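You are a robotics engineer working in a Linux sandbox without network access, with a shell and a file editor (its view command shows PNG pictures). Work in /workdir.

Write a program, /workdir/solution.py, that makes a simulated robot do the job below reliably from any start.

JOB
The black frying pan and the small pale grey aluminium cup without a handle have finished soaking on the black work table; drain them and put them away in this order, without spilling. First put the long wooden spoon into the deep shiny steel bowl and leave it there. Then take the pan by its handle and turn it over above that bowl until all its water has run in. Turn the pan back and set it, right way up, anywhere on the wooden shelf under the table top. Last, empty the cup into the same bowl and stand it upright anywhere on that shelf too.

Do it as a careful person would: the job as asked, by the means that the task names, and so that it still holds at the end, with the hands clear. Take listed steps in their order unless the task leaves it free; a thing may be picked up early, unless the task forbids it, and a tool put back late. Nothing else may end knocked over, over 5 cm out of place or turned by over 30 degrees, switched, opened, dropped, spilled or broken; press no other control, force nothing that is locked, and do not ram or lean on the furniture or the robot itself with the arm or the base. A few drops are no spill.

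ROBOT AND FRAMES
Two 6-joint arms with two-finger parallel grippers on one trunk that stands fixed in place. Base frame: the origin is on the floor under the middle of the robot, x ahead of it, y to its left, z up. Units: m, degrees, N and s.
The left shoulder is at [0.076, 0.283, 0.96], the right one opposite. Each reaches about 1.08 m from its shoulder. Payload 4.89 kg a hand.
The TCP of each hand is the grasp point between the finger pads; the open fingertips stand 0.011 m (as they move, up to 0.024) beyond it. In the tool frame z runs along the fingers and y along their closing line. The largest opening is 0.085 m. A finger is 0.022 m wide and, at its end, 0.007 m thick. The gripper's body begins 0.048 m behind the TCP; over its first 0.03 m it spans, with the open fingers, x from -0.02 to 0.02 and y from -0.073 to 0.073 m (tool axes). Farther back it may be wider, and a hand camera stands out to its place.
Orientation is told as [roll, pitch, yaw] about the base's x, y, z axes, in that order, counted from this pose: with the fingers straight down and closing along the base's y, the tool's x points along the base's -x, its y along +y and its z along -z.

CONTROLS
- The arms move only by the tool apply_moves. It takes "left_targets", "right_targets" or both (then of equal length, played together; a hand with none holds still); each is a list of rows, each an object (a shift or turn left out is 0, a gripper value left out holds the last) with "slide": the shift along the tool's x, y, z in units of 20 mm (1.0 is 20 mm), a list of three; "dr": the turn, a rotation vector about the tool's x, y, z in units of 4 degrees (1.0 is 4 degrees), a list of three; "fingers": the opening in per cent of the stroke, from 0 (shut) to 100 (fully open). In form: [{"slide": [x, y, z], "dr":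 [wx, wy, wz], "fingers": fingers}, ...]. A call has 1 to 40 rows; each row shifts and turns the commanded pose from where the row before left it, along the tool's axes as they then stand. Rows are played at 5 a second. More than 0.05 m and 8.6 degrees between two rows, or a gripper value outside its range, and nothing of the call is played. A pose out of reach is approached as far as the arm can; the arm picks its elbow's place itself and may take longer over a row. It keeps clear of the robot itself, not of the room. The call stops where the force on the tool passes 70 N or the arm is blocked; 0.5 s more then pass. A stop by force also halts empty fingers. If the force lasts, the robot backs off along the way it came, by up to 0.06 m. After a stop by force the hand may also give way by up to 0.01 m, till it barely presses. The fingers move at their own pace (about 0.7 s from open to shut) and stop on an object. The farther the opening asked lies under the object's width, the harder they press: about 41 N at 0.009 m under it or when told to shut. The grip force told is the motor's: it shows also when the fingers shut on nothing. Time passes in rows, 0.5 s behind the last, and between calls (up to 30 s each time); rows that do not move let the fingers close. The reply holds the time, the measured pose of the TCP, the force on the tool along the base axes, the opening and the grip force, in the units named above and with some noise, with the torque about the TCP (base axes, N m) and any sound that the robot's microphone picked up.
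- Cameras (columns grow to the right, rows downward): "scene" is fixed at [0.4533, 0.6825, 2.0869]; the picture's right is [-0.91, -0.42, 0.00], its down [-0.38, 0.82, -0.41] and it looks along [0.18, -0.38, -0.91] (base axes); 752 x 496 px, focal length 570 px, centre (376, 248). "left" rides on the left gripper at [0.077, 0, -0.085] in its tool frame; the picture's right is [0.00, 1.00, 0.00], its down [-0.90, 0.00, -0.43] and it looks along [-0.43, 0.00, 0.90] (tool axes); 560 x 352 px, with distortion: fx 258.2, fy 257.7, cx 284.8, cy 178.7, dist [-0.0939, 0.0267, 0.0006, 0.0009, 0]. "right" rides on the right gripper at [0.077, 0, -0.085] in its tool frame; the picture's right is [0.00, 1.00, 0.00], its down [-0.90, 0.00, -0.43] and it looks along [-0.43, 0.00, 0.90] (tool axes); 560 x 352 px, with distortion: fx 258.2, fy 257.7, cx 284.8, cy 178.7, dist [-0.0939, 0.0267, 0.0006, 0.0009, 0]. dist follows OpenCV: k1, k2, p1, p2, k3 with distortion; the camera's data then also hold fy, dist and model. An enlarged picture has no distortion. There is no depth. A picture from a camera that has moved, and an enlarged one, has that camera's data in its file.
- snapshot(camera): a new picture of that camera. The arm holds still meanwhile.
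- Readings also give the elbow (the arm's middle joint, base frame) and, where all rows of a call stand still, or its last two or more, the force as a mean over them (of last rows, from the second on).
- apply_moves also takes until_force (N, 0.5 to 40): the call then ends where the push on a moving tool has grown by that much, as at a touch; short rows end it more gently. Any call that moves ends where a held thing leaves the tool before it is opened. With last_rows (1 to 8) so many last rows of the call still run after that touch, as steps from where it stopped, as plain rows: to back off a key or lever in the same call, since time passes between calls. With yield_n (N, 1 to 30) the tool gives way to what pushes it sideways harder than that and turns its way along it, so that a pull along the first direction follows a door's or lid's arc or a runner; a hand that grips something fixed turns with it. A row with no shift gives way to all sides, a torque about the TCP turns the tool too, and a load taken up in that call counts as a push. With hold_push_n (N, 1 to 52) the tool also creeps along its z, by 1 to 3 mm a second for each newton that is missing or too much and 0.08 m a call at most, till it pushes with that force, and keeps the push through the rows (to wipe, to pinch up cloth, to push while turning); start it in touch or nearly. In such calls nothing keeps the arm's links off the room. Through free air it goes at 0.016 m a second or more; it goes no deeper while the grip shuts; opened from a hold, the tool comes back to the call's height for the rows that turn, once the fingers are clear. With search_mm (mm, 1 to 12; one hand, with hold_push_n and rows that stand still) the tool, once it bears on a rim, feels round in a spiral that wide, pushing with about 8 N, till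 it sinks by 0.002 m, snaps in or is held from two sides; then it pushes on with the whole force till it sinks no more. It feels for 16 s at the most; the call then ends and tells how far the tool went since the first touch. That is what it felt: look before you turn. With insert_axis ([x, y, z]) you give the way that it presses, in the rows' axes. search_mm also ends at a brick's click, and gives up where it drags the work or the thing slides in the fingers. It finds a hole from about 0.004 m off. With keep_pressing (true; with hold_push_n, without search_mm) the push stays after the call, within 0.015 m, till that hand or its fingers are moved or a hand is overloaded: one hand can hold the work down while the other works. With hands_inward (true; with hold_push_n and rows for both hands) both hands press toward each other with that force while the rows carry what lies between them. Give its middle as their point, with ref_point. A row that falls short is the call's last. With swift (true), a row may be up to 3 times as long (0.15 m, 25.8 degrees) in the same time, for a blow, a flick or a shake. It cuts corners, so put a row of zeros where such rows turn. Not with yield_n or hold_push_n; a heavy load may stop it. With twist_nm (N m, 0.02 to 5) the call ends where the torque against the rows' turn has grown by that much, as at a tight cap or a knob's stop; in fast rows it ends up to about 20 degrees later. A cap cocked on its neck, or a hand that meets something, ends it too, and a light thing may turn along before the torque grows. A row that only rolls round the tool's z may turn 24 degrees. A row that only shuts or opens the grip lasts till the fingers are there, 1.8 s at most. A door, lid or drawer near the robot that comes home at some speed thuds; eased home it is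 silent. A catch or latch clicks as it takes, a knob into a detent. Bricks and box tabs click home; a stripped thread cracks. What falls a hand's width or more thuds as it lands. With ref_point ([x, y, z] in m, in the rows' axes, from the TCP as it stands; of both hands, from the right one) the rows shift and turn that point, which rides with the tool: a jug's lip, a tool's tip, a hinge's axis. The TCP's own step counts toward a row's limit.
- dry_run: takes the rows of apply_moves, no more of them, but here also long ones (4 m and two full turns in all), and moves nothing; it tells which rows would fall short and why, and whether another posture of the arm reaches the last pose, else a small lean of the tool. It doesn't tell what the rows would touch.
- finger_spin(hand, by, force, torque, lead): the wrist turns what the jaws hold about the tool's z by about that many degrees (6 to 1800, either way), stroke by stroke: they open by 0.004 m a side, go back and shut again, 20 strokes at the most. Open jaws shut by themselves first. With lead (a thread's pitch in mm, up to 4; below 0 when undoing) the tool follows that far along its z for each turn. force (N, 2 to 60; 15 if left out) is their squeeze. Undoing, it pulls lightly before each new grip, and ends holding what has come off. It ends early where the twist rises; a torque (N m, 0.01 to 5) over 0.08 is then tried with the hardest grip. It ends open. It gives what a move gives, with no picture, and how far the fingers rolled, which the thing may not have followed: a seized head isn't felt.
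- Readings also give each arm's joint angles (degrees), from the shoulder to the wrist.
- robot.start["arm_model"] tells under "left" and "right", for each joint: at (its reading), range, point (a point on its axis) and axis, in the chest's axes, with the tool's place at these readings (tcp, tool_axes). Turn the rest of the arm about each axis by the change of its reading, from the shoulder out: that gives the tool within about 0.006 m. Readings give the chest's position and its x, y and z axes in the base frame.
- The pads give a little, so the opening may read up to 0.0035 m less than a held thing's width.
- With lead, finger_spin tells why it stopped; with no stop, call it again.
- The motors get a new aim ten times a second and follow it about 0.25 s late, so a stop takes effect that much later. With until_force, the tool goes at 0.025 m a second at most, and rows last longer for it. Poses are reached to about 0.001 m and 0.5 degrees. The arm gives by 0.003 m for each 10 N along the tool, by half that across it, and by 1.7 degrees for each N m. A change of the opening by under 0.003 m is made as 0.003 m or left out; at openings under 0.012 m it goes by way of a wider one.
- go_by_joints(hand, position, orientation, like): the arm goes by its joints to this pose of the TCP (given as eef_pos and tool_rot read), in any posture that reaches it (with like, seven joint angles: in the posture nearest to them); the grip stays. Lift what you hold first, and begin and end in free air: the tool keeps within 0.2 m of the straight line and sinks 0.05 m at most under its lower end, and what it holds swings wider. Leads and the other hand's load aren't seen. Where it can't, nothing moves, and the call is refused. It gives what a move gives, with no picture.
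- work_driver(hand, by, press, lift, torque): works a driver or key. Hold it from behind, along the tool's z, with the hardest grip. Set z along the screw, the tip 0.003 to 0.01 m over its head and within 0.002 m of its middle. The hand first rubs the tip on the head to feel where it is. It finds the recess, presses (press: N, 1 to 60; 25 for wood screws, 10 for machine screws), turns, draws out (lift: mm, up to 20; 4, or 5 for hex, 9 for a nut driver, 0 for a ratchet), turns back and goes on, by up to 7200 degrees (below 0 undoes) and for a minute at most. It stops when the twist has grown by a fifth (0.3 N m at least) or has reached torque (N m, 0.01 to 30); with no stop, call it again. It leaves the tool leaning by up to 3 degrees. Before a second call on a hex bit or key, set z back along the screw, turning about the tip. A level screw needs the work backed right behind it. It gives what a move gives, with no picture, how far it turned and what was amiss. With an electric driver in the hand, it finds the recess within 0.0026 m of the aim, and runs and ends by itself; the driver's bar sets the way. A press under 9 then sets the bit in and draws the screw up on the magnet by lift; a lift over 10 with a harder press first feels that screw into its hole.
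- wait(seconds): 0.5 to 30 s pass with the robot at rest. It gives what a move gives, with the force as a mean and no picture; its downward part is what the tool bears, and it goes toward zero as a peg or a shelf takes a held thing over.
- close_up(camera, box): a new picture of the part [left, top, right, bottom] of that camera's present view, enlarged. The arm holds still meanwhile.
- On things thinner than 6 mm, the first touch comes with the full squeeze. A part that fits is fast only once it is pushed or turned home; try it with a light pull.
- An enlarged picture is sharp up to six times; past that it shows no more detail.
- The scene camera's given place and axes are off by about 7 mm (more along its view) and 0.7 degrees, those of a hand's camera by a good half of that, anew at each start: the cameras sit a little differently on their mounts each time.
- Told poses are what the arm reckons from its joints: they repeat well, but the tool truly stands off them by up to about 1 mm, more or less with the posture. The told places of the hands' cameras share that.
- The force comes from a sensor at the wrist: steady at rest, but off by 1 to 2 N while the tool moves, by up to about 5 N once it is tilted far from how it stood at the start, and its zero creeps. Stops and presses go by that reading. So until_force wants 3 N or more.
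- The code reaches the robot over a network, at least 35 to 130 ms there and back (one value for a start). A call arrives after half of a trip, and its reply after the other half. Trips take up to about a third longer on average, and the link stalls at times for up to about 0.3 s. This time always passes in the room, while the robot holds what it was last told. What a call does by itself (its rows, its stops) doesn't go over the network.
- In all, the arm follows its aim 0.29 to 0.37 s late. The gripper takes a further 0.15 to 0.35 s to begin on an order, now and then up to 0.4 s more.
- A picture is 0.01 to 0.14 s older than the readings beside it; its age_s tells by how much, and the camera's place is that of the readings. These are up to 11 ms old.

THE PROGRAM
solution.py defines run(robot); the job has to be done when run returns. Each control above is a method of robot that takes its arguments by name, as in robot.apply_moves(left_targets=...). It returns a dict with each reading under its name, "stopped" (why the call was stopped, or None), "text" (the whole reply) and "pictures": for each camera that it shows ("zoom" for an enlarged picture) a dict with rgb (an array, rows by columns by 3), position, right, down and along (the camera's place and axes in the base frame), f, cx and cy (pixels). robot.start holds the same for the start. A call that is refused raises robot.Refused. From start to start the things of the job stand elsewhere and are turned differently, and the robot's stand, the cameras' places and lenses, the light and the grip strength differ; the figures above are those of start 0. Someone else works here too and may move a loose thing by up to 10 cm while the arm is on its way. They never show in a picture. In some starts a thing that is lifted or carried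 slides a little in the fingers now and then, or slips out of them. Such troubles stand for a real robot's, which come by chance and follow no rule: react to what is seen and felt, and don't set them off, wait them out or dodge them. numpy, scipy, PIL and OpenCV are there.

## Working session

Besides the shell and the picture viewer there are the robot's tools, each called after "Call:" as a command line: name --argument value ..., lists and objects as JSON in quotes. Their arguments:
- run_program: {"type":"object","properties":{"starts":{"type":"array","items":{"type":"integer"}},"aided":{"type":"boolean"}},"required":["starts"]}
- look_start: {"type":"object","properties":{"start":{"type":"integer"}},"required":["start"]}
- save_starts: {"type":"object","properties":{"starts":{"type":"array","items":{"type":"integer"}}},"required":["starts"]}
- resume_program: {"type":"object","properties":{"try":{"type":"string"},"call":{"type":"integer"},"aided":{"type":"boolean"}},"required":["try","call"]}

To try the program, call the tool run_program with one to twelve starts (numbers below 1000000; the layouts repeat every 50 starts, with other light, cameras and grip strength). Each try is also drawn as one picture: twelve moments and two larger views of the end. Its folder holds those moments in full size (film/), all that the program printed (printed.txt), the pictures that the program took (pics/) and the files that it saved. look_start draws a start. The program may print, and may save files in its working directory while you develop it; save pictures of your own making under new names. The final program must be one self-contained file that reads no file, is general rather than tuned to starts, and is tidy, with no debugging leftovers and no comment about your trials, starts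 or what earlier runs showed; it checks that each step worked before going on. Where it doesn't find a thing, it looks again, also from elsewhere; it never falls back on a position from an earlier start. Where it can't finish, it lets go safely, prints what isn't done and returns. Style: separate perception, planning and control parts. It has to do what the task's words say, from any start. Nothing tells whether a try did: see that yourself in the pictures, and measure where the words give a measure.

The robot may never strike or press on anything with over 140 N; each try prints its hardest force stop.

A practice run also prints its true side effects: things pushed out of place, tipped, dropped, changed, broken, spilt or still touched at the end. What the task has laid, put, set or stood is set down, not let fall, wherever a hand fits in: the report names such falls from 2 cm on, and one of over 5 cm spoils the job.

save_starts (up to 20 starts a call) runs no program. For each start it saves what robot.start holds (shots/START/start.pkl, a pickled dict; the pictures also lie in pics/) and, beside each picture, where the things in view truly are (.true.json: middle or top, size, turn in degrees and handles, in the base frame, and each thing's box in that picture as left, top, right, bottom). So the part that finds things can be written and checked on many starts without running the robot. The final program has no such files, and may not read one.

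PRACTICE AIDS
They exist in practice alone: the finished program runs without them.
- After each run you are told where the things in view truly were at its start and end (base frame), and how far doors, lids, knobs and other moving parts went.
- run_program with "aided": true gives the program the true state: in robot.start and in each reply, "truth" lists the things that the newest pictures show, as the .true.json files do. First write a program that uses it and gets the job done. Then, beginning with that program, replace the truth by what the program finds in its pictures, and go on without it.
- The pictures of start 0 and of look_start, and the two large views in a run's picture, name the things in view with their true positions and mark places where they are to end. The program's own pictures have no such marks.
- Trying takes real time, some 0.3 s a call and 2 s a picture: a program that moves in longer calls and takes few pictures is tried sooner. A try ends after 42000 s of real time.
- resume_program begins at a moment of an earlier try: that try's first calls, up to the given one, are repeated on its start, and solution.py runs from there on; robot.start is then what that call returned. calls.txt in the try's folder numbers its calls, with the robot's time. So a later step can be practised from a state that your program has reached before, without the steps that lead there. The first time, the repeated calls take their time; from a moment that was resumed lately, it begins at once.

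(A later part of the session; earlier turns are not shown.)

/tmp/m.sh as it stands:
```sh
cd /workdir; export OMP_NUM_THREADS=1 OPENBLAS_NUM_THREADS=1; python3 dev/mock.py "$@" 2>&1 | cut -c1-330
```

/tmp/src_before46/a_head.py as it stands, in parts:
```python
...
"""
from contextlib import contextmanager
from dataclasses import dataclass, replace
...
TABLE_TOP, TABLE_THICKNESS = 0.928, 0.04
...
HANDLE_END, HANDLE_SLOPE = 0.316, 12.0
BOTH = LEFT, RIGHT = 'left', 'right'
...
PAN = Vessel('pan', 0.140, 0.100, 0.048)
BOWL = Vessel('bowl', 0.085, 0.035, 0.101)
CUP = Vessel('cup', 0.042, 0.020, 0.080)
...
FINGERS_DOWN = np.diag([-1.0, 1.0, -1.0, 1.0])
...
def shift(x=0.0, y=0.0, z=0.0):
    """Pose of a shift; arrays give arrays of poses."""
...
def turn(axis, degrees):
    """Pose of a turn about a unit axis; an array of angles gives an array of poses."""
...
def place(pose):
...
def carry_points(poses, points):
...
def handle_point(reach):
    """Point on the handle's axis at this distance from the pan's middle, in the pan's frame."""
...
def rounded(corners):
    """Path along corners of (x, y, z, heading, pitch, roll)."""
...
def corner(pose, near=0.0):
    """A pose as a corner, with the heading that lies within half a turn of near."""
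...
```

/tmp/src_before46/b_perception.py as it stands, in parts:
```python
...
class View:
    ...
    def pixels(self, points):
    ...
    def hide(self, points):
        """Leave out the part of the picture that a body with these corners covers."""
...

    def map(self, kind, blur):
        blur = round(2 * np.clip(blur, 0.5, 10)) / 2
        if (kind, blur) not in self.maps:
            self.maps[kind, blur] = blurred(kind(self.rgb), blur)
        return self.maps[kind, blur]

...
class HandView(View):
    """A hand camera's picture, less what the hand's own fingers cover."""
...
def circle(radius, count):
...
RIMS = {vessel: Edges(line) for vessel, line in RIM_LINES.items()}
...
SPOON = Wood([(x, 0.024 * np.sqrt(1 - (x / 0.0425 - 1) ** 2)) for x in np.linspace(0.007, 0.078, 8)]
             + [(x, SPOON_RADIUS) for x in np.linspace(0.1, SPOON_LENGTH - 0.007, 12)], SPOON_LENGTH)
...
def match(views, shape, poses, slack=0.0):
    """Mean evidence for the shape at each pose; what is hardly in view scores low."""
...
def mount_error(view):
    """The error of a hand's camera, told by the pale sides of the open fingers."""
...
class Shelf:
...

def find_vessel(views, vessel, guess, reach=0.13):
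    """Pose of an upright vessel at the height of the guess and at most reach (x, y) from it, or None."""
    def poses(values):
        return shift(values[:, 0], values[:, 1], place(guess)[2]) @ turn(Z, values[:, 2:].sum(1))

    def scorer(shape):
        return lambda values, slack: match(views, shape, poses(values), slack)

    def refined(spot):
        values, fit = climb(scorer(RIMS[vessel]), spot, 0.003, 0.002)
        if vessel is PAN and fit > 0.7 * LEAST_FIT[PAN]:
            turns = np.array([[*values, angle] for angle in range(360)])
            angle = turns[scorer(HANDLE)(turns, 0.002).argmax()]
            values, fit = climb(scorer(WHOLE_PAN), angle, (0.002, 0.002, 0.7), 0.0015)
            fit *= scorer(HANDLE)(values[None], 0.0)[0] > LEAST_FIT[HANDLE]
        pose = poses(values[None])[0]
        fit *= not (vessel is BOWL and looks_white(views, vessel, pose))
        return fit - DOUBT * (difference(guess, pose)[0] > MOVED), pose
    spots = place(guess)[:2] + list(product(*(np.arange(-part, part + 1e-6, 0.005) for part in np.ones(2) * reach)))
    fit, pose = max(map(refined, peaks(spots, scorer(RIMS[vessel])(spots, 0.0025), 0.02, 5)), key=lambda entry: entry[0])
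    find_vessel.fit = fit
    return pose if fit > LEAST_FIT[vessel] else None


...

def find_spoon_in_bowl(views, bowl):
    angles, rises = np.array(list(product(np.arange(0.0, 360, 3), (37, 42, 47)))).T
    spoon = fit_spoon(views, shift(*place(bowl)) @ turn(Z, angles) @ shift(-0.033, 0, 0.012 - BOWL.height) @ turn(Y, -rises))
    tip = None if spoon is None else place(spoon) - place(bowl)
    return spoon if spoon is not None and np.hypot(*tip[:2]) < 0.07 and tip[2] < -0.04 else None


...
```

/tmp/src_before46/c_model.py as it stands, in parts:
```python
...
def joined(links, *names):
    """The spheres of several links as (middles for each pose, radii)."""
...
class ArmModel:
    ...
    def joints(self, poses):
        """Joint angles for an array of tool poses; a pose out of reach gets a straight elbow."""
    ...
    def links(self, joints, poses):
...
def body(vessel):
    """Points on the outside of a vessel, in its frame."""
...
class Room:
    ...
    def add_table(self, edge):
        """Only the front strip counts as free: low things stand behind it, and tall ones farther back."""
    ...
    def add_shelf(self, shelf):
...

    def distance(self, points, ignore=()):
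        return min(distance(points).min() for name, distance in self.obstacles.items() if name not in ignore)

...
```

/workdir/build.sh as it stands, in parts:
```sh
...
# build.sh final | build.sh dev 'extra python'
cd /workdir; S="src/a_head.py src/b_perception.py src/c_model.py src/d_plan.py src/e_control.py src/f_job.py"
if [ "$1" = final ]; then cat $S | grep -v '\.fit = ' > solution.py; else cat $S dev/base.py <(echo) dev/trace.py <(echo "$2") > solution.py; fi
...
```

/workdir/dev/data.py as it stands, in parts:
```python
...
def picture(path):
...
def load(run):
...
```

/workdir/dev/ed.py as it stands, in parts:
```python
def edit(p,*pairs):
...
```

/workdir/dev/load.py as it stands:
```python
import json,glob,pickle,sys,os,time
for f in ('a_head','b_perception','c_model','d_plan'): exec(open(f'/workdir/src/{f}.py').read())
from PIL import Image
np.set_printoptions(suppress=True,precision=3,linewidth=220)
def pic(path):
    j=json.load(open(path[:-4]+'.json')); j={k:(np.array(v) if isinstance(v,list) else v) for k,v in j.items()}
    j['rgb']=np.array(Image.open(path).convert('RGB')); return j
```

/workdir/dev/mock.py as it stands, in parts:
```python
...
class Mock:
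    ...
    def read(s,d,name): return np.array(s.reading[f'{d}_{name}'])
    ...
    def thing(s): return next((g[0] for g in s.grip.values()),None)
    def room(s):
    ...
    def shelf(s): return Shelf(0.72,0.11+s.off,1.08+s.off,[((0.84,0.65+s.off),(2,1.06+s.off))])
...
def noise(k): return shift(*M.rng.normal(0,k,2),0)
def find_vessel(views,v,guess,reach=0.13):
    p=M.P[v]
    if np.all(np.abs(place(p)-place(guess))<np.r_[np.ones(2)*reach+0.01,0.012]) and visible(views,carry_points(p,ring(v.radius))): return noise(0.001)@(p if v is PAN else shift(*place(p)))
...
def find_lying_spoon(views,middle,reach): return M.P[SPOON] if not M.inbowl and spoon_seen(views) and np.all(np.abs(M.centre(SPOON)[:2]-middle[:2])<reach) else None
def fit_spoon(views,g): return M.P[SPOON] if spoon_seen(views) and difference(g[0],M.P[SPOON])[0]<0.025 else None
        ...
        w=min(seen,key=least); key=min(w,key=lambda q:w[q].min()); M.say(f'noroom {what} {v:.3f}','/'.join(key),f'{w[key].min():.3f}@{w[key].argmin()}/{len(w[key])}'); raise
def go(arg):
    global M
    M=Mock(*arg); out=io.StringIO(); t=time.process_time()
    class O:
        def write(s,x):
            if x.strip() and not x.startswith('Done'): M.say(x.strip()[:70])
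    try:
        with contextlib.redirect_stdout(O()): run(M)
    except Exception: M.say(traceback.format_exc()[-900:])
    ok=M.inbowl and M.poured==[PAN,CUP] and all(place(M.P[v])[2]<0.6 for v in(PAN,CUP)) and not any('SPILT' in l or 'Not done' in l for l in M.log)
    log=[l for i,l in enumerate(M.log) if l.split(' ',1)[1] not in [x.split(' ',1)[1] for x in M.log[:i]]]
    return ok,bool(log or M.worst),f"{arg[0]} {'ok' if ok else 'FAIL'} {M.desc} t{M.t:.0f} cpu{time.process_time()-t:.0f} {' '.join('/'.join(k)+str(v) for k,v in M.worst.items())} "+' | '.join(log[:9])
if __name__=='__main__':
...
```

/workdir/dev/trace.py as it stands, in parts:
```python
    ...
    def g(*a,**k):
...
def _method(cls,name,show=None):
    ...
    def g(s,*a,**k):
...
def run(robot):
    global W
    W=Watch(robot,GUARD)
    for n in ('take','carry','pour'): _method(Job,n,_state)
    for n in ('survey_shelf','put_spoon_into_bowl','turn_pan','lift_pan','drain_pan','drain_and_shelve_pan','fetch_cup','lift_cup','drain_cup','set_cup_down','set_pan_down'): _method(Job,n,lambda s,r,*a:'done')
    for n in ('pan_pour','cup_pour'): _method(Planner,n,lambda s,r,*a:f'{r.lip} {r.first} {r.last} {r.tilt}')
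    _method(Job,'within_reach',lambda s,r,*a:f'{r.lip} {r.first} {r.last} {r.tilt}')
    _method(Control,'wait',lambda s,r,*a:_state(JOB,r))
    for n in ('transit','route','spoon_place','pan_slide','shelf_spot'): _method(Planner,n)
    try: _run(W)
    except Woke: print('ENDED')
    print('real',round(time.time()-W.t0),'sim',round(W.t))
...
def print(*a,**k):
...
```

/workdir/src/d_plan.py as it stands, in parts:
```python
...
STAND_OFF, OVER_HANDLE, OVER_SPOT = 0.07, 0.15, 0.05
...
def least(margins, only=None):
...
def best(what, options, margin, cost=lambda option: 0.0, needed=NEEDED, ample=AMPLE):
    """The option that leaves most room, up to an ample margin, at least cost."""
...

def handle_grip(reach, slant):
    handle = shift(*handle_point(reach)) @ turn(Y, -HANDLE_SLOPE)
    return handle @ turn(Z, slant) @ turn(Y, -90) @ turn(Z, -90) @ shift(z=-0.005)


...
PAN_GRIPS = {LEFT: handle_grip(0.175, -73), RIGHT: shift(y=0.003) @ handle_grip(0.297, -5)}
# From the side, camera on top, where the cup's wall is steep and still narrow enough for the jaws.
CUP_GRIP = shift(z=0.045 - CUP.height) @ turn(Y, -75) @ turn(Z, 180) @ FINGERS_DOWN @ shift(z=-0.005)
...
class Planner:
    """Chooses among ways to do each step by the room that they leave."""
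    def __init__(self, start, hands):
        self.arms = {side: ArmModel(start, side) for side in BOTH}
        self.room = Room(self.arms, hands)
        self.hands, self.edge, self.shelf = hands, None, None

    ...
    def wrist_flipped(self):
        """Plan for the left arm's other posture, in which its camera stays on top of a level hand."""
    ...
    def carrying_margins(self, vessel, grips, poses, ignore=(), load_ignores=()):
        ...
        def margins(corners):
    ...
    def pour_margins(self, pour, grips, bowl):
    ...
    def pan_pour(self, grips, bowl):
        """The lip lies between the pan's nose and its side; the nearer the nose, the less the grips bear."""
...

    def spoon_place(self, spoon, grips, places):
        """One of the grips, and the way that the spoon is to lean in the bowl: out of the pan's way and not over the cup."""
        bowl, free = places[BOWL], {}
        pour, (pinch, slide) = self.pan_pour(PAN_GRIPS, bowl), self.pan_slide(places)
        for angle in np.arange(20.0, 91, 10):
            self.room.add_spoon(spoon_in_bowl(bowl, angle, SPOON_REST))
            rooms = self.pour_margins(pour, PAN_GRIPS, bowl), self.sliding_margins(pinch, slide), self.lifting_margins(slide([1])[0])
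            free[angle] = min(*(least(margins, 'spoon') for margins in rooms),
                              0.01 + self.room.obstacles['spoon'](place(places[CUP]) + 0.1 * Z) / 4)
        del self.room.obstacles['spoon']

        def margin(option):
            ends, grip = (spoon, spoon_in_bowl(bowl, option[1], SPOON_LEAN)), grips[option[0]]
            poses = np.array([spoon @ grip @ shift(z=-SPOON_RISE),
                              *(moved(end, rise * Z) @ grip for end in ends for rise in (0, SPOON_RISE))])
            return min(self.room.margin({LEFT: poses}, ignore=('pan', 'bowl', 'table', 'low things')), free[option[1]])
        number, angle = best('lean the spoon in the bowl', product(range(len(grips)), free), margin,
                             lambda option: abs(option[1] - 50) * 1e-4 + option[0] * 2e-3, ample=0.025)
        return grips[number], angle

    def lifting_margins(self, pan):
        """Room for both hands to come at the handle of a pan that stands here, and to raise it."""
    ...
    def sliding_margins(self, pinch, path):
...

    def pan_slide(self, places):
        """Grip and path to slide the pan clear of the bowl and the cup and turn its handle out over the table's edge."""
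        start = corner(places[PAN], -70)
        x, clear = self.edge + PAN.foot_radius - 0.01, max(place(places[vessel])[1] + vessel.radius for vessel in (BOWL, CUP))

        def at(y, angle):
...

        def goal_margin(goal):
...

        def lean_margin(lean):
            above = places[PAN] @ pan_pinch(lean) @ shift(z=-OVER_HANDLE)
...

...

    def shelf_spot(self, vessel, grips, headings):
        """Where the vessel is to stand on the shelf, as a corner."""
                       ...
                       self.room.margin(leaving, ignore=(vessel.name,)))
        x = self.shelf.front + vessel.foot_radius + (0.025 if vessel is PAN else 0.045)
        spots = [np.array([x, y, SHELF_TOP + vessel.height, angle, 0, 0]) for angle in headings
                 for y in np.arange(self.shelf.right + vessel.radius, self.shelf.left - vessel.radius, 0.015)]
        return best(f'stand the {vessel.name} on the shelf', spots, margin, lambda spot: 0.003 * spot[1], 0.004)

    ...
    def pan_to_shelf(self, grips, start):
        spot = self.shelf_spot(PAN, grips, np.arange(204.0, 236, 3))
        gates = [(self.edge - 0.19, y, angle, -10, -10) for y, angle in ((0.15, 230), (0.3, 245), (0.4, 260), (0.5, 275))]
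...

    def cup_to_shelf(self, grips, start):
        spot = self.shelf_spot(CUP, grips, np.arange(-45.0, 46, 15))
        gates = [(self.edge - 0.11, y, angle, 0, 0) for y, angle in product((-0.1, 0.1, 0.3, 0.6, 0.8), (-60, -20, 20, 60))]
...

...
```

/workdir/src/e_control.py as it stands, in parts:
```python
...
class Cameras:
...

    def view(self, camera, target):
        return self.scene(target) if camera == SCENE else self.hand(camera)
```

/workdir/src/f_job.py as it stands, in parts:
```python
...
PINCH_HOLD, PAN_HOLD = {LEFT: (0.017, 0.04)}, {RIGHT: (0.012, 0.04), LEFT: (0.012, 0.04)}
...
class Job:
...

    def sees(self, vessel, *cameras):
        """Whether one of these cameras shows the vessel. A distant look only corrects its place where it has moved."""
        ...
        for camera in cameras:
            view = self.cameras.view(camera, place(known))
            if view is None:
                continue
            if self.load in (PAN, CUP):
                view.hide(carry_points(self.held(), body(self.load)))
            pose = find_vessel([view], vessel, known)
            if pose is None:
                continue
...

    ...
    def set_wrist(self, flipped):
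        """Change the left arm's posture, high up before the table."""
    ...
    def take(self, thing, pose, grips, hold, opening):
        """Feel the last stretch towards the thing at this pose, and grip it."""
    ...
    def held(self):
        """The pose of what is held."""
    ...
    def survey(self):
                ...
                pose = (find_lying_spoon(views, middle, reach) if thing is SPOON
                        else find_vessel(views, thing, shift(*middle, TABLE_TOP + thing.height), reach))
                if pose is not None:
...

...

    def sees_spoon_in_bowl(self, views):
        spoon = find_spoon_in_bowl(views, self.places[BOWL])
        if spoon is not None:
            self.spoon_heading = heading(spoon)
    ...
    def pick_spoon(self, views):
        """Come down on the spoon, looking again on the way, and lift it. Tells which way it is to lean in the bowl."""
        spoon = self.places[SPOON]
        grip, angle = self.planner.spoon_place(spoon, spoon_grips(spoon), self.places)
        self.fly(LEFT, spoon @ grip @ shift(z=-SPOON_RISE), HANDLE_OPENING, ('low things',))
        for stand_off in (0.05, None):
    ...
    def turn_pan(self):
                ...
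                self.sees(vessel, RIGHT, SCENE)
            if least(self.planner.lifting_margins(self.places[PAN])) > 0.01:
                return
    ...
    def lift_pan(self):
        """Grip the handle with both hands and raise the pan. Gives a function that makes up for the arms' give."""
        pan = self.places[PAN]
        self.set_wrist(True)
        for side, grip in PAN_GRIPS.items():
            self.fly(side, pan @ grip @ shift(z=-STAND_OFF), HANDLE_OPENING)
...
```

```bash
cd /workdir; grep -n "PAN_GRIPS" src/*.py dev/mock.py dev/trace.py | cut -c1-170; cat > dev/e14.py <<'E'
exec(open('/workdir/dev/load.py').read())
from multiprocessing import Pool
st=pickle.load(open('/workdir/shots/0/start.pkl','rb'))
H={LEFT:shift(0.45,0.33,1.28)@FINGERS_DOWN,RIGHT:shift(0.38,-0.04,1.28)@FINGERS_DOWN}
def key(m): k=min(m,key=lambda q:m[q].min()); return k[0][0]+k[1][:3]
def one(a):
    roll,slant=a; out=[]
    for off in (0,0.1,0.2):
        P=Planner(st,H); P.edge=0.57; P.room.add_table(0.57); P.shelf=Shelf(0.72,0.11+off,1.08+off,[((0.84,0.65+off),(2,1.06+off))]); P.room.add_shelf(P.shelf)
        G={LEFT:handle_grip(0.175,-73),RIGHT:shift(y=0.003)@shift(*handle_point(0.297))@turn(Y,-HANDLE_SLOPE)@turn(X,roll)@turn(Z,slant)@turn(Y,-90)@turn(Z,-90)@shift(z=-0.005)}
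        R=[]
        with P.wrist_flipped():
            for y,ang in product(off+np.arange(0.26,0.4,0.015),range(195,246,3)):
                poses=np.array([shift(0.845,y,0.473)@turn(Z,ang),shift(0.745,y,0.523)@turn(Z,ang)])
                m=P.carrying_margins(PAN,G,poses,(),('shelf',)); m2=P.room.margins({s:poses[:1]@g@shift(z=-STAND_OFF) for s,g in G.items()},ignore=('pan',))
                R.append((min(least(m),least(m2)),round(float(y),2),ang,key(m) if least(m)<least(m2) else '*'+key(m2)))
        q=max(R); out.append(f'S{q[0]*1000:.0f} {q[1:]}')
    return f'roll{roll} sl{slant}: '+' | '.join(out)
with Pool(2) as p:
    for t in p.imap(one,[(90,25),(0,-5),(0,0),(0,10),(0,20),(12,5),(12,10),(24,10),(24,20),(36,10),(36,20),(50,15),(50,25)]): print(t,flush=True)
E
OMP_NUM_THREADS=1 python3 dev/e14.py
```

```text
src/d_plan.py:90:PAN_GRIPS = {LEFT: handle_grip(0.175, -73), RIGHT: shift(y=0.003) @ handle_grip(0.297, -5)}
src/d_plan.py:221:        pour, (pinch, slide) = self.pan_pour(PAN_GRIPS, bowl), self.pan_slide(places)
src/d_plan.py:224:            rooms = self.pour_margins(pour, PAN_GRIPS, bowl), self.sliding_margins(pinch, slide), self.lifting_margins(slide([1])[0])
src/d_plan.py:241:        moves = {side: np.concatenate([[pan @ grip @ shift(z=-STAND_OFF)], poses @ grip]) for side, grip in PAN_GRIPS.items()}
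src/f_job.py:318:        for side, grip in PAN_GRIPS.items():
src/f_job.py:322:        self.take(PAN, pan, PAN_GRIPS, PAN_HOLD, HANDLE_OPENING)
roll90 sl25: S20 (0.28, 213, '*ltab') | S17 (0.44, 216, 'ltab') | S17 (0.48, 219, 'lshe')
roll0 sl-5: S11 (0.28, 222, 'rjoi') | S6 (0.36, 222, 'rjoi') | S-16 (0.46, 231, 'rsta')
roll0 sl0: S11 (0.28, 222, 'rjoi') | S6 (0.36, 222, 'rjoi') | S-12 (0.46, 231, 'lrig')
roll0 sl10: S11 (0.28, 219, 'rjoi') | S6 (0.36, 222, 'rjoi') | S-8 (0.46, 228, 'rjoi')
roll0 sl20: S11 (0.26, 216, 'rjoi') | S5 (0.36, 216, 'rjoi') | S-12 (0.46, 225, 'rjoi')
roll12 sl5: S13 (0.28, 222, 'rjoi') | S8 (0.36, 222, 'rjoi') | S-7 (0.46, 228, 'rsta')
roll12 sl10: S14 (0.28, 219, 'rjoi') | S10 (0.36, 222, 'rjoi') | S-4 (0.46, 228, 'rjoi')
roll24 sl10: S17 (0.28, 219, 'rjoi') | S11 (0.38, 222, 'rjoi') | S1 (0.46, 225, 'rjoi')
roll24 sl20: S20 (0.28, 213, '*ltab') | S16 (0.38, 219, 'rjoi') | S6 (0.46, 222, 'rjoi')
roll36 sl10: S19 (0.28, 216, 'rjoi') | S14 (0.38, 222, 'lshe') | S4 (0.46, 225, 'lrig')
roll36 sl20: S20 (0.28, 213, '*ltab') | S17 (0.38, 216, 'ltab') | S11 (0.46, 219, 'lrig')
roll50 sl15: S20 (0.28, 213, '*ltab') | S17 (0.38, 216, 'ltab') | S11 (0.46, 219, 'lrig')
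roll50 sl25: S20 (0.28, 213, '*ltab') | S17 (0.44, 216, 'ltab') | S17 (0.48, 219, 'lshe')
```

```bash
cd /workdir; python3 - <<'E'
exec(open('dev/ed.py').read())
edit('src/d_plan.py',
(("def handle_grip(reach, slant):","# From the side, camera on top"),'''def handle_grip(reach, slant, roll=0.0):
    handle = shift(*handle_point(reach)) @ turn(Y, -HANDLE_SLOPE)
    return handle @ turn(X, roll) @ turn(Z, slant) @ turn(Y, -90) @ turn(Z, -90) @ shift(z=-0.005)


# The left hand bears the pan at its neck. The right one holds the handle's end down, with its pads set off to where
# that end strives. Jaws that shut from above and below hold best; rolled ones reach farther.
PAN_GRIPS = [{LEFT: handle_grip(0.175, -73), RIGHT: handle_grip(0.297, slant, roll) @ shift(-0.003)}
             for slant, roll in ((-5, 0), (10, 24), (25, 90))]
'''),
("self.hands, self.edge, self.shelf = hands, None, None","self.hands, self.edge, self.shelf, self.pan_grips = hands, None, None, None"),
("pour, (pinch, slide) = self.pan_pour(PAN_GRIPS, bowl), self.pan_slide(places)","pour, (pinch, slide) = self.pan_pour(self.pan_grips, bowl), self.pan_slide(places)"),
("            rooms = self.pour_margins(pour, PAN_GRIPS, bowl), self.sliding_margins(pinch, slide), self.lifting_margins(slide([1])[0])\n",
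 "            rooms = (self.pour_margins(pour, self.pan_grips, bowl), self.sliding_margins(pinch, slide),\n                     self.lifting_margins(slide([1])[0]))\n"),
("        moves = {side: np.concatenate([[pan @ grip @ shift(z=-STAND_OFF)], poses @ grip]) for side, grip in PAN_GRIPS.items()}\n",
 "        moves = {side: np.concatenate([[pan @ grip @ shift(z=-STAND_OFF)], poses @ grip])\n                 for side, grip in self.pan_grips.items()}\n"),
("    def spoon_place(self, spoon, grips, places):",'''    def choose_pan_grips(self, places):
        """The surest grips with which there is room to lift the pan, turn it over and stand it on the shelf."""
        for self.pan_grips in PAN_GRIPS:
            with suppress(Trouble):
                self.pan_goal(places)
                self.pan_pour(self.pan_grips, places[BOWL])
                with self.wrist_flipped():
                    return self.shelf_spot(PAN, self.pan_grips, 0.009)

    def spoon_place(self, spoon, grips, places):'''),
(("    def pan_slide(self, places):","        def lean_margin(lean):"),'''    def pan_goal(self, places):
        """Where both hands can take the pan, as a corner, and how far left it has to go to turn clear of the others."""
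        start = corner(places[PAN], -70)
        clear = max(place(places[vessel])[1] + vessel.radius for vessel in (BOWL, CUP))
        turning = max(start[1], clear + HANDLE_END + 0.04) if start[3] > -110 else start[1]

        def margin(goal):
            margins = self.lifting_margins(rounded([goal, goal])([0])[0])
            return min(least(margins), least(margins, 'load') - 0.02)
        goals = [np.array([self.edge + PAN.foot_radius - 0.01, clear + PAN.radius + gap, start[2], angle, 0, 0])
                 for gap in np.arange(0, 0.33, 0.025) for angle in range(-140, -109, 2)]
        return best('turn the pan', goals, margin, lambda goal: abs(goal[1] - turning) * 0.03), turning

    def pan_slide(self, places):
        """Grip and path to slide the pan clear of the bowl and the cup and turn its handle out over the table's edge."""
        start, (goal, turning) = corner(places[PAN], -70), self.pan_goal(places)

        def at(part, angle):
            return np.array([goal[0], start[1] + part * (turning - start[1]), start[2], angle, 0, 0])
        path = rounded([start, at(0.1, start[3]), at(0.5, start[3] - 12), at(1, min(start[3] - 45, -45)), at(1, -110), goal]
                       if start[3] > -90 else [start, goal])

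'''),
("    def shelf_spot(self, vessel, grips, headings):","    def shelf_spot(self, vessel, grips, needed=0.004):"),
("        x = self.shelf.front + vessel.foot_radius + (0.025 if vessel is PAN else 0.045)\n",
 "        inset, headings = (0.025, range(204, 236, 3)) if vessel is PAN else (0.045, range(-45, 46, 15))\n        x = self.shelf.front + vessel.foot_radius + inset\n"),
("lambda spot: 0.003 * spot[1], 0.004)","lambda spot: 0.003 * spot[1], needed)"),
("self.shelf_spot(PAN, grips, np.arange(204.0, 236, 3))","self.shelf_spot(PAN, grips)"),
("self.shelf_spot(CUP, grips, np.arange(-45.0, 46, 15))","self.shelf_spot(CUP, grips)"),
)
edit('src/a_head.py',("from contextlib import contextmanager","from contextlib import contextmanager, suppress"))
edit('src/f_job.py',
("""        spoon = self.places[SPOON]
        grip, angle =""","""        spoon = self.places[SPOON]
        self.planner.choose_pan_grips(self.places)
        grip, angle ="""),
("""            if least(self.planner.lifting_margins""","""            self.planner.choose_pan_grips(self.places)
            if least(self.planner.lifting_margins"""),
("""        pan = self.places[PAN]
        self.set_wrist(True)
        for side, grip in PAN_GRIPS.items():""","""        pan, grips = self.places[PAN], self.planner.pan_grips
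        self.set_wrist(True)
        for side, grip in grips.items():"""),
("self.take(PAN, pan, PAN_GRIPS, PAN_HOLD","self.take(PAN, pan, grips, PAN_HOLD"),
)
edit('dev/mock.py',("return ok,bool(log or M.worst),f\"{arg[0]}","return ok,bool(log or M.worst),f\"{arg[0]} G{getattr(M,'G',None)}"),
("def go(arg):","_ch=Planner.choose_pan_grips\ndef _c(s,p): _ch(s,p); M.G=[g is s.pan_grips for g in PAN_GRIPS].index(True); M.log[:]=[l for l in M.log if 'noroom' not in l or M.G==2]\nPlanner.choose_pan_grips=_c\ndef go(arg):"))
E
/tmp/m.sh nv 0-40 | cut -c1-200
```

```text
0 G0 ok off0.0 b[0.679 0.142] c[ 0.671 -0.114] t260 cpu27  
1 G0 ok off0.0 b[0.708 0.163] c[ 0.748 -0.147] t261 cpu26  
2 G0 ok off0.0 b[0.788 0.199] c[ 0.727 -0.016] t263 cpu26  
3 G0 ok off0.0 b[0.717 0.196] c[ 0.657 -0.13 ] t264 cpu27  
4 G0 ok off0.0 b[0.819 0.223] c[ 0.677 -0.109] t266 cpu26  
5 G1 ok off0.1 b[0.718 0.118] c[ 0.615 -0.056] t264 cpu43  
6 G0 ok off0.0 b[0.674 0.212] c[ 0.637 -0.035] t256 cpu27  
7 G0 ok off0.0 b[0.724 0.194] c[ 0.639 -0.057] t259 cpu26  
8 G0 ok off0.0 b[0.644 0.202] c[ 0.68  -0.151] t257 cpu27  
9 G0 ok off0.0 b[0.685 0.232] c[ 0.759 -0.012] t255 cpu26  
10 G0 ok off0.0 b[0.723 0.116] c[ 0.685 -0.183] t260 cpu25  
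11 G0 ok off0.0 b[0.665 0.19 ] c[ 0.727 -0.062] t258 cpu27  
12 G0 ok off0.0 b[0.749 0.22 ] c[ 0.749 -0.188] t268 cpu27  
13 G0 ok off0.0 b[0.749 0.221] c[0.761 0.004] t261 cpu27  
14 G0 ok off0.0 b[0.677 0.19 ] c[ 0.649 -0.028] t260 cpu28  
15 G0 ok off0.0 b[0.684 0.196] c[ 0.634 -0.183] t265 cpu27  
16 G0 ok off0.0 b[0.805 0.246] c[0.671 0.026] t263 cpu25  
17 G0 ok off0.0 b[0.722 0.181] c[ 0.739 -0.163] t262 cpu24  
18 G0 ok off0.0 b[0.681 0.165] c[ 0.71  -0.132] t259 cpu23  
19 G0 ok off0.0 b[0.709 0.23 ] c[0.64  0.055] t252 cpu24  
20 G0 ok off0.0 b[0.712 0.115] c[ 0.725 -0.119] t260 cpu23  
21 G0 ok off0.0 b[0.672 0.233] c[ 0.629 -0.188] t256 cpu25  
22 G0 ok off0.0 b[0.708 0.21 ] c[ 0.637 -0.063] t257 cpu23  
23 G0 ok off0.0 b[0.664 0.209] c[ 0.734 -0.171] t260 cpu24  
24 G0 ok off0.0 b[0.689 0.201] c[ 0.751 -0.034] t255 cpu25  
25 G0 ok off0.0 b[0.647 0.222] c[ 0.609 -0.139] t260 cpu27  
26 G0 ok off0.0 b[0.718 0.216] c[0.684 0.064] t256 cpu25  
27 G0 ok off0.0 b[0.727 0.243] c[ 0.754 -0.02 ] t253 cpu25  
28 G0 ok off0.0 b[0.76  0.224] c[ 0.738 -0.162] t267 cpu24  
29 G0 ok off0.0 b[0.656 0.235] c[0.742 0.073] t257 cpu26  
30 G0 ok off0.0 b[0.719 0.218] c[ 0.63  -0.137] t261 cpu25  
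31 G0 ok off0.0 b[0.681 0.131] c[ 0.73  -0.105] t258 cpu22  
32 G2 ok off0.2 b[0.79  0.226] c[ 0.666 -0.018] t255 cpu53  #10 noroom stand the pan on the shelf -0.017 right/stand -0.017@0/3 | #10 noroom stand the pan on the shelf 0.000 load/right leg 0.000@0/3
33 G1 ok off0.1 b[0.77 0.2 ] c[0.624 0.227] t258 cpu34  
34 G0 ok off0.0 b[0.788 0.23 ] c[ 0.733 -0.125] t269 cpu21  
35 G0 ok off0.0 b[0.676 0.153] c[ 0.77 -0.01] t256 cpu22  
36 G0 ok off0.0 b[0.643 0.215] c[0.809 0.157] t322 cpu23  
37 G0 ok off0.0 b[0.808 0.212] c[0.632 0.033] t263 cpu23  
38 G0 ok off0.0 b[0.708 0.215] c[ 0.645 -0.067] t257 cpu21  
39 G0 ok off0.0 b[0.812 0.208] c[ 0.687 -0.19 ] t269 cpu21  
40 of 40
```

```bash
cd /workdir; grep -h "find_vessel bowl" runs/045_start*/full.txt runs/03[5-8]*/full.txt 2>/dev/null | awk '{print $5,$6,$7}' | sed "s/d0\.\([0-4]\)./near/; s/d0\.[5-9]./far/; s/d1\.../far/" | sort | awk '{k=$1" "$2; a[k]=a[k]" "substr($3,6)} END{for(k in a) print k":"a[k]}'; grep -n "bowl\|spoon\|Trouble" runs/045_start16/full.txt | cut -c1-150 | sed -n 1,40p
```

```text
['scene'] far: 23 29 31 33 34 34 36 38 39 40 40 40 42 45 48 50 50 52
['hand'] far: 20 22 23 24 25 30 31 31 31 32 34 34 34 34 34 35 35 35 36 36 37 37 37 38 38 38 38 38 38 39 39 40 40 40 40 40 41 41 41 41 42 42 42 42 42
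['hand', 'hand']:     
1:   t=3 #3 fit_spoon fit0.57 [8, -1, -1] h1.7 p-0.2 r0.0 cpu0.9
2:   t=3 #3 find_vessel bowl ['hand', 'hand'] d0.51 fit0.34 [0.811 0.247 1.029] [6, 1, 0] h0.0 p0.0 r0.0 cpu0.4
6:   t=10 #5 find_vessel bowl ['hand'] d0.62 fit0.39 [0.806 0.247 1.029] [1, 1, 0] h0.0 p0.0 r0.0 cpu0.1
9:   t=13 #8 find_vessel bowl ['hand'] d0.62 fit0.40 [0.806 0.247 1.029] [1, 1, 0] h0.0 p0.0 r0.0 cpu0.1
10:   t=18 #10 fit_spoon fit0.08 NONE cpu0.1
11:   t=18 #10 fit_spoon fit0.66 [5, -2, 0] h1.5 p-0.0 r0.0 cpu0.6
13:   t=21 #12 fit_spoon fit0.59 [5, 3, 2] h1.4 p0.8 r-0.0 cpu0.0
14:   t=21 #12 fit_spoon fit0.71 [5, -1, 1] h1.4 p0.8 r0.0 cpu0.1
15:   t=24 #14 fit_spoon fit0.55 [5, -1, 1] h1.5 p0.8 r-0.0 cpu0.0
16:   t=24 #14 fit_spoon fit0.72 [5, -1, 1] h1.3 p0.8 r0.0 cpu0.0
19:   t=36 #21 find_vessel bowl ['hand'] d0.62 fit0.34 [0.806 0.246 1.029] [1, 0, 0] h0.0 p0.0 r0.0 cpu0.1
22:   t=43 #25 find_vessel bowl ['hand'] d0.62 fit0.34 [0.716 0.379 1.029] [-89, 133, 0] h0.0 p0.0 r0.0 cpu0.1
25:Trouble: there is no room to slide the pan
27:   t=67 #36 find_vessel bowl ['hand'] d0.71 fit0.35 [0.719 0.381 1.029] [-86, 135, 0] h0.0 p0.0 r0.0 cpu0.1
28:   t=70 #38 fit_spoon fit0.48 [6, 21, -45] h7.0 p-41.9 r0.0 cpu0.1
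29:   t=70 #38 put_spoon_into_bowl done
30:   t=72 #40 find_vessel bowl ['hand'] d0.62 fit0.35 [0.805 0.247 1.029] [0, 1, 0] h0.0 p0.0 r0.0 cpu0.1
32:   t=74 #43 find_vessel bowl ['hand'] d0.55 fit0.42 [0.805 0.246 1.029] [0, 0, 0] h0.0 p0.0 r0.0 cpu0.1
39:   t=115 #58 find_vessel bowl ['hand'] d0.55 fit0.41 [0.806 0.246 1.029] [1, 0, 0] h0.0 p0.0 r0.0 cpu0.1
47:   t=147 #74 find_vessel bowl ['scene'] d1.19 fit0.50 [0.809 0.247 1.029] [4, 1, 0] h0.0 p0.0 r0.0 cpu0.1
50:   t=162 #78 find_vessel bowl ['scene'] d1.19 fit0.52 [0.809 0.247 1.029] [4, 1, 0] h0.0 p0.0 r0.0 cpu0.1
52:   t=167 #81 find_vessel bowl ['scene'] d1.19 fit0.45 [0.809 0.247 1.029] [4, 1, 0] h0.0 p0.0 r0.0 cpu0.2
67:   t=250 #108 find_vessel bowl ['hand'] d0.62 fit0.25 [0.805 0.243 1.029] [-2, -2, 0] h0.0 p0.0 r0.0 cpu0.1
78:   t=278 #123 find_vessel bowl ['hand'] d0.62 fit0.24 [0.807 0.244 1.029] [0, -1, 0] h0.0 p0.0 r0.0 cpu0.1
91:Done: the spoon is in the bowl, and the pan and the cup stand drained on the shelf.
```

View /workdir/runs/045_start16/pics/031_right.png

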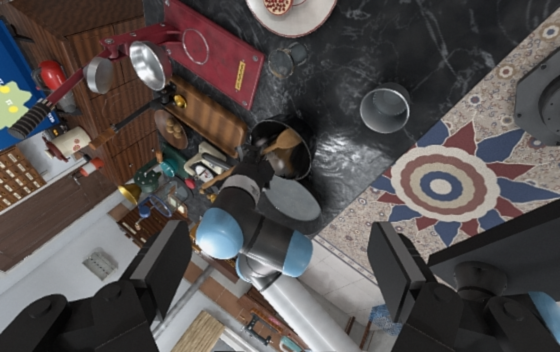

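```bash
cd /workdir; python3 - <<'E'
exec(open('dev/ed.py').read())
edit('src/b_perception.py',
("    def map(self, kind, blur):",'''    def hide_spheres(self, middles, radii, target):
        """Leave out what those of the spheres cover that are nearer than the target."""
        distances = np.linalg.norm(middles - self.eye, axis=1)
        for pixel, radius, distance in zip(self.pixels(middles), radii, distances):
            if np.all(pixel != -1) and 2 * radius < distance < np.linalg.norm(target - self.eye):
                cv2.circle(self.free, pixel.astype(int).tolist(), int(self.picture['f'] * radius / distance), 0, -1)

    def map(self, kind, blur):'''),
('''def find_vessel(views, vessel, guess, reach=0.13):
    """Pose of an upright vessel at the height of the guess and at most reach (x, y) from it, or None."""
''','''def spots_near(middle, reach):
    """A level grid round a place: a disc, or a rectangle where the reach is given for x and y."""
    offsets = np.array(list(product(*(np.arange(-part, part + 1e-6, 0.005) for part in np.ones(2) * reach))))
    return middle[:2] + offsets[np.linalg.norm(offsets, axis=1) <= np.linalg.norm(reach)]


def find_vessel(views, vessel, guess, places, reach=0.125):
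    """Pose of an upright vessel at the guess's height, within reach of it and not inside another vessel; or None."""
'''),
("    spots = place(guess)[:2] + list(product(*(np.arange(-part, part + 1e-6, 0.005) for part in np.ones(2) * reach)))\n",
'''    spots = spots_near(place(guess), reach)
    for other in RIMS.keys() & places.keys() - {vessel}:
        spots = spots[np.linalg.norm(np.insert(spots, 2, place(guess)[2], 1) - place(places[other]), axis=1)
                      > max(other.radius, vessel.radius)]
'''),
('''    tip = None if spoon is None else place(spoon) - place(bowl)
    return spoon if spoon is not None and np.hypot(*tip[:2]) < 0.07 and tip[2] < -0.04 else None
''','''    if spoon is None:
        return None
    tip, lying = place(spoon) - place(bowl), find_lying_spoon(views, place(bowl), 0.3)
    rivalled = lying is not None and match(views, SPOON, np.array([spoon, lying])).argmax() == 1
    return spoon if np.hypot(*tip[:2]) < 0.07 and tip[2] < -0.04 and not rivalled else None
'''),
("def find_spoon_in_bowl(views, bowl):\n",'def find_spoon_in_bowl(views, bowl):\n    """The spoon with its head down in the bowl, or None, also where it fits better lying beside the bowl."""\n'),
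)
edit('src/c_model.py',
("    def distance(self, points, ignore=()):",'''    def arm_spheres(self, side):
        poses = self.hands[side][None]
        middles, radii = joined(self.arms[side].links(self.arms[side].joints(poses), poses), 'upper', 'fore', 'wrist', 'hand')
        return middles[0], radii

    def distance(self, points, ignore=()):'''))
edit('src/f_job.py',
('''    def sees(self, vessel, *cameras):''','''    def view(self, camera, target):
        """A new picture, less what the arms and a carried vessel cover."""
        view = self.cameras.view(camera, target)
        if view is not None:
            for side in set(BOTH) - {camera}:
                view.hide_spheres(*self.room.arm_spheres(side), target)
            if self.load in (PAN, CUP):
                view.hide(carry_points(self.held(), body(self.load)))
        return view

    def sees(self, vessel, *cameras):'''),
('''            view = self.cameras.view(camera, place(known))
            if view is None:
                continue
            if self.load in (PAN, CUP):
                view.hide(carry_points(self.held(), body(self.load)))
            pose = find_vessel([view], vessel, known)
''','''            view = self.view(camera, place(known))
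            pose = view and find_vessel([view], vessel, known, {it: pose for it, pose in self.places.items() if it is not self.load})
'''),
("shift(*middle, TABLE_TOP + thing.height), reach))","shift(*middle, TABLE_TOP + thing.height), self.places, reach))"),
)
edit('dev/mock.py',("def find_vessel(views,v,guess,reach=0.13):","def find_vessel(views,v,guess,places,reach=0.125):"))
E
for r in runs/045_start* runs/027_start*; do echo -n "$r: "; grep -h -B1 "put_spoon_into_bowl done" $r/full.txt 2>/dev/null| head -1 | cut -c1-100; echo; done | grep fit; ls runs/045_start16/pics | head -40 | tr '\n' ' '; ls runs/045_start5/pics | head -40 | tr '\n' ' '
```

```text
runs/045_start16:    t=70 #38 fit_spoon fit0.48 [6, 21, -45] h7.0 p-41.9 r0.0 cpu0.1
runs/045_start5:    t=46 #28 fit_spoon fit0.51 [-4, -3, 7] h-1.4 p6.1 r0.0 cpu0.1
runs/045_start53:    t=69 #41 fit_spoon fit0.52 [2, -1, 12] h0.7 p1.1 r0.0 cpu0.1
runs/045_start71:    t=44 #28 fit_spoon fit0.54 [-3, -1, 6] h-0.3 p6.1 r0.0 cpu0.1
runs/045_start79:    t=46 #28 fit_spoon fit0.49 [2, 3, 7] h0.5 p-3.8 r0.0 cpu0.1
000_left.json 000_left.png 000_right.json 000_right.png 000_scene.json 000_scene.png 002_left.json 002_left.png 003_right.json 003_right.png 006_right.json 006_right.png 008_left.json 008_left.png 009_right.json 009_right.png 012_left.json 012_left.png 014_left.json 014_left.png 017_left.json 017_left.png 021_left.json 021_left.png 023_left.json 023_left.png 026_right.json 026_right.png 028_left.json 028_left.png 031_right.json 031_right.png 033_left.json 033_left.png 046_right.json 046_right.png 048_left.json 048_left.png 051_right.json 051_right.png 000_left.json 000_left.png 000_right.json 000_right.png 000_scene.json 000_scene.png 002_left.json 002_left.png 003_right.json 003_right.png 006_right.json 006_right.png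 008_left.json 008_left.png 009_right.json 009_right.png 012_left.json 012_left.png 014_left.json 014_left.png 017_left.json 017_left.png 021_left.json 021_left.png 023_left.json 023_left.png 026_right.json 026_right.png 028_left.json 028_left.png 031_right.json 031_right.png 034_left.json 034_left.png 035_right.json 035_right.png 038_left.json 038_left.png 039_right.json 039_right.png 
```

```bash
cd /workdir; cat > dev/e15.py <<'E'
exec(open('/workdir/dev/load.py').read())
from multiprocessing import Pool
def layout(k):
    T={}
    for f in glob.glob(f'/workdir/shots/{k}/pics/*.true.json'):
        for t in json.load(open(f))['things']: T[t['name'].split()[-1]]=t
    return T
def one(r):
    k=int(r.split('start')[1])%50; b=shift(*layout(k)['bowl']['centre'][:2],1.029); L=sorted(glob.glob(r+'/pics/*_left.png')); out=[]
    if len(L)<6: return r
    err=mount_error(HandView(pic(L[1]),np.eye(4),0.085))
    for f in L[3:]:
        n=int(os.path.basename(f)[:3])
        if n>60: break
        v=[HandView(pic(f),err,0.046)]
        angles, rises = np.array(list(product(np.arange(0.0, 360, 3), (37, 42, 47)))).T
        s=fit_spoon(v, b @ turn(Z, angles) @ shift(-0.033, 0, 0.012 - BOWL.height) @ turn(Y, -rises))
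        if s is None: continue
        f1=match(v,SPOON,s[None])[0]; l=find_lying_spoon(v,place(b),0.3); f2=0 if l is None else match(v,SPOON,l[None])[0]
        out.append(f'{n}:{f1:.2f}/{f2:.2f}')
    return r[5:]+' '+' '.join(out)
with Pool(2) as p:
    for t in p.imap(one,sorted(glob.glob('runs/045*')+glob.glob('runs/027*')+glob.glob('runs/02[3-6]*'))): print(t,flush=True)
E
OMP_NUM_THREADS=1 python3 dev/e15.py
```

```text
023_start0 33:0.41/0.00 39:0.55/0.37
023_start26 33:0.35/0.00 39:0.51/0.38 42:0.36/0.00 48:0.35/0.00
023_start32 39:0.55/0.37 42:0.46/0.33 44:0.46/0.32 46:0.45/0.32 48:0.45/0.32
023_start33 33:0.42/0.30 39:0.52/0.34 41:0.41/0.39
023_start5 33:0.40/0.30 39:0.55/0.35
runs/024_start26
runs/025_start26
026_start16 34:0.38/0.36 40:0.44/0.33 44:0.38/0.31 51:0.39/0.30
026_start26 40:0.51/0.38 44:0.39/0.00 51:0.38/0.00
026_start32 34:0.39/0.33 40:0.51/0.31 44:0.34/0.00 49:0.47/0.00
026_start36 34:0.39/0.00 40:0.52/0.34 44:0.41/0.00
026_start39 34:0.43/0.32 40:0.54/0.34
027_start53 31:0.51/0.32 35:0.36/0.00 42:0.43/0.00 55:0.56/0.52
027_start60 31:0.50/0.41 55:0.52/0.62
027_start63 37:0.56/0.33 41:0.32/0.32 48:0.39/0.00
027_start71 31:0.50/0.32 58:0.60/0.46
027_start76 31:0.52/0.38 34:0.39/0.00 41:0.47/0.00 54:0.62/0.58
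027_start79 31:0.49/0.31 35:0.35/0.00 57:0.57/0.44
027_start82 31:0.48/0.00 35:0.55/0.35 42:0.47/0.00 55:0.58/0.57
027_start83 31:0.52/0.33 35:0.38/0.36 42:0.44/0.00
027_start85 31:0.56/0.33 57:0.59/0.54
027_start87 31:0.51/0.33 34:0.62/0.42 41:0.46/0.00 56:0.51/0.52 60:0.44/0.32
045_start16 28:0.39/0.35
045_start5 28:0.41/0.00 34:0.51/0.33
045_start53 44:0.41/0.00 50:0.53/0.32 54:0.50/0.00
045_start71 28:0.39/0.00 34:0.54/0.30 38:0.39/0.00
045_start79 28:0.36/0.00 34:0.53/0.00 38:0.50/0.00
```

```bash
cd /workdir; python3 - <<'E'
exec(open('dev/ed.py').read())
edit('src/f_job.py',
('''    def sees_spoon_in_bowl(self, views):
        spoon = find_spoon_in_bowl(views, self.places[BOWL])
''','''    def sees_spoon_in_bowl(self, views):
        spoon = find_spoon_in_bowl([*views, self.view(RIGHT, place(self.places[BOWL]))], self.places[BOWL])
'''))
edit('dev/trace.py',("    for n in ('transit',","    _method(Planner,'choose_pan_grips',lambda s,r,*a:[g is s.pan_grips for g in PAN_GRIPS].index(True))\n    for n in ('transit',"))
E
/tmp/m.sh n 0-4 && ./build.sh dev "QUIET=True; STOP_AT='pour'; GUARD=True"
```

```text
4 of 4
```

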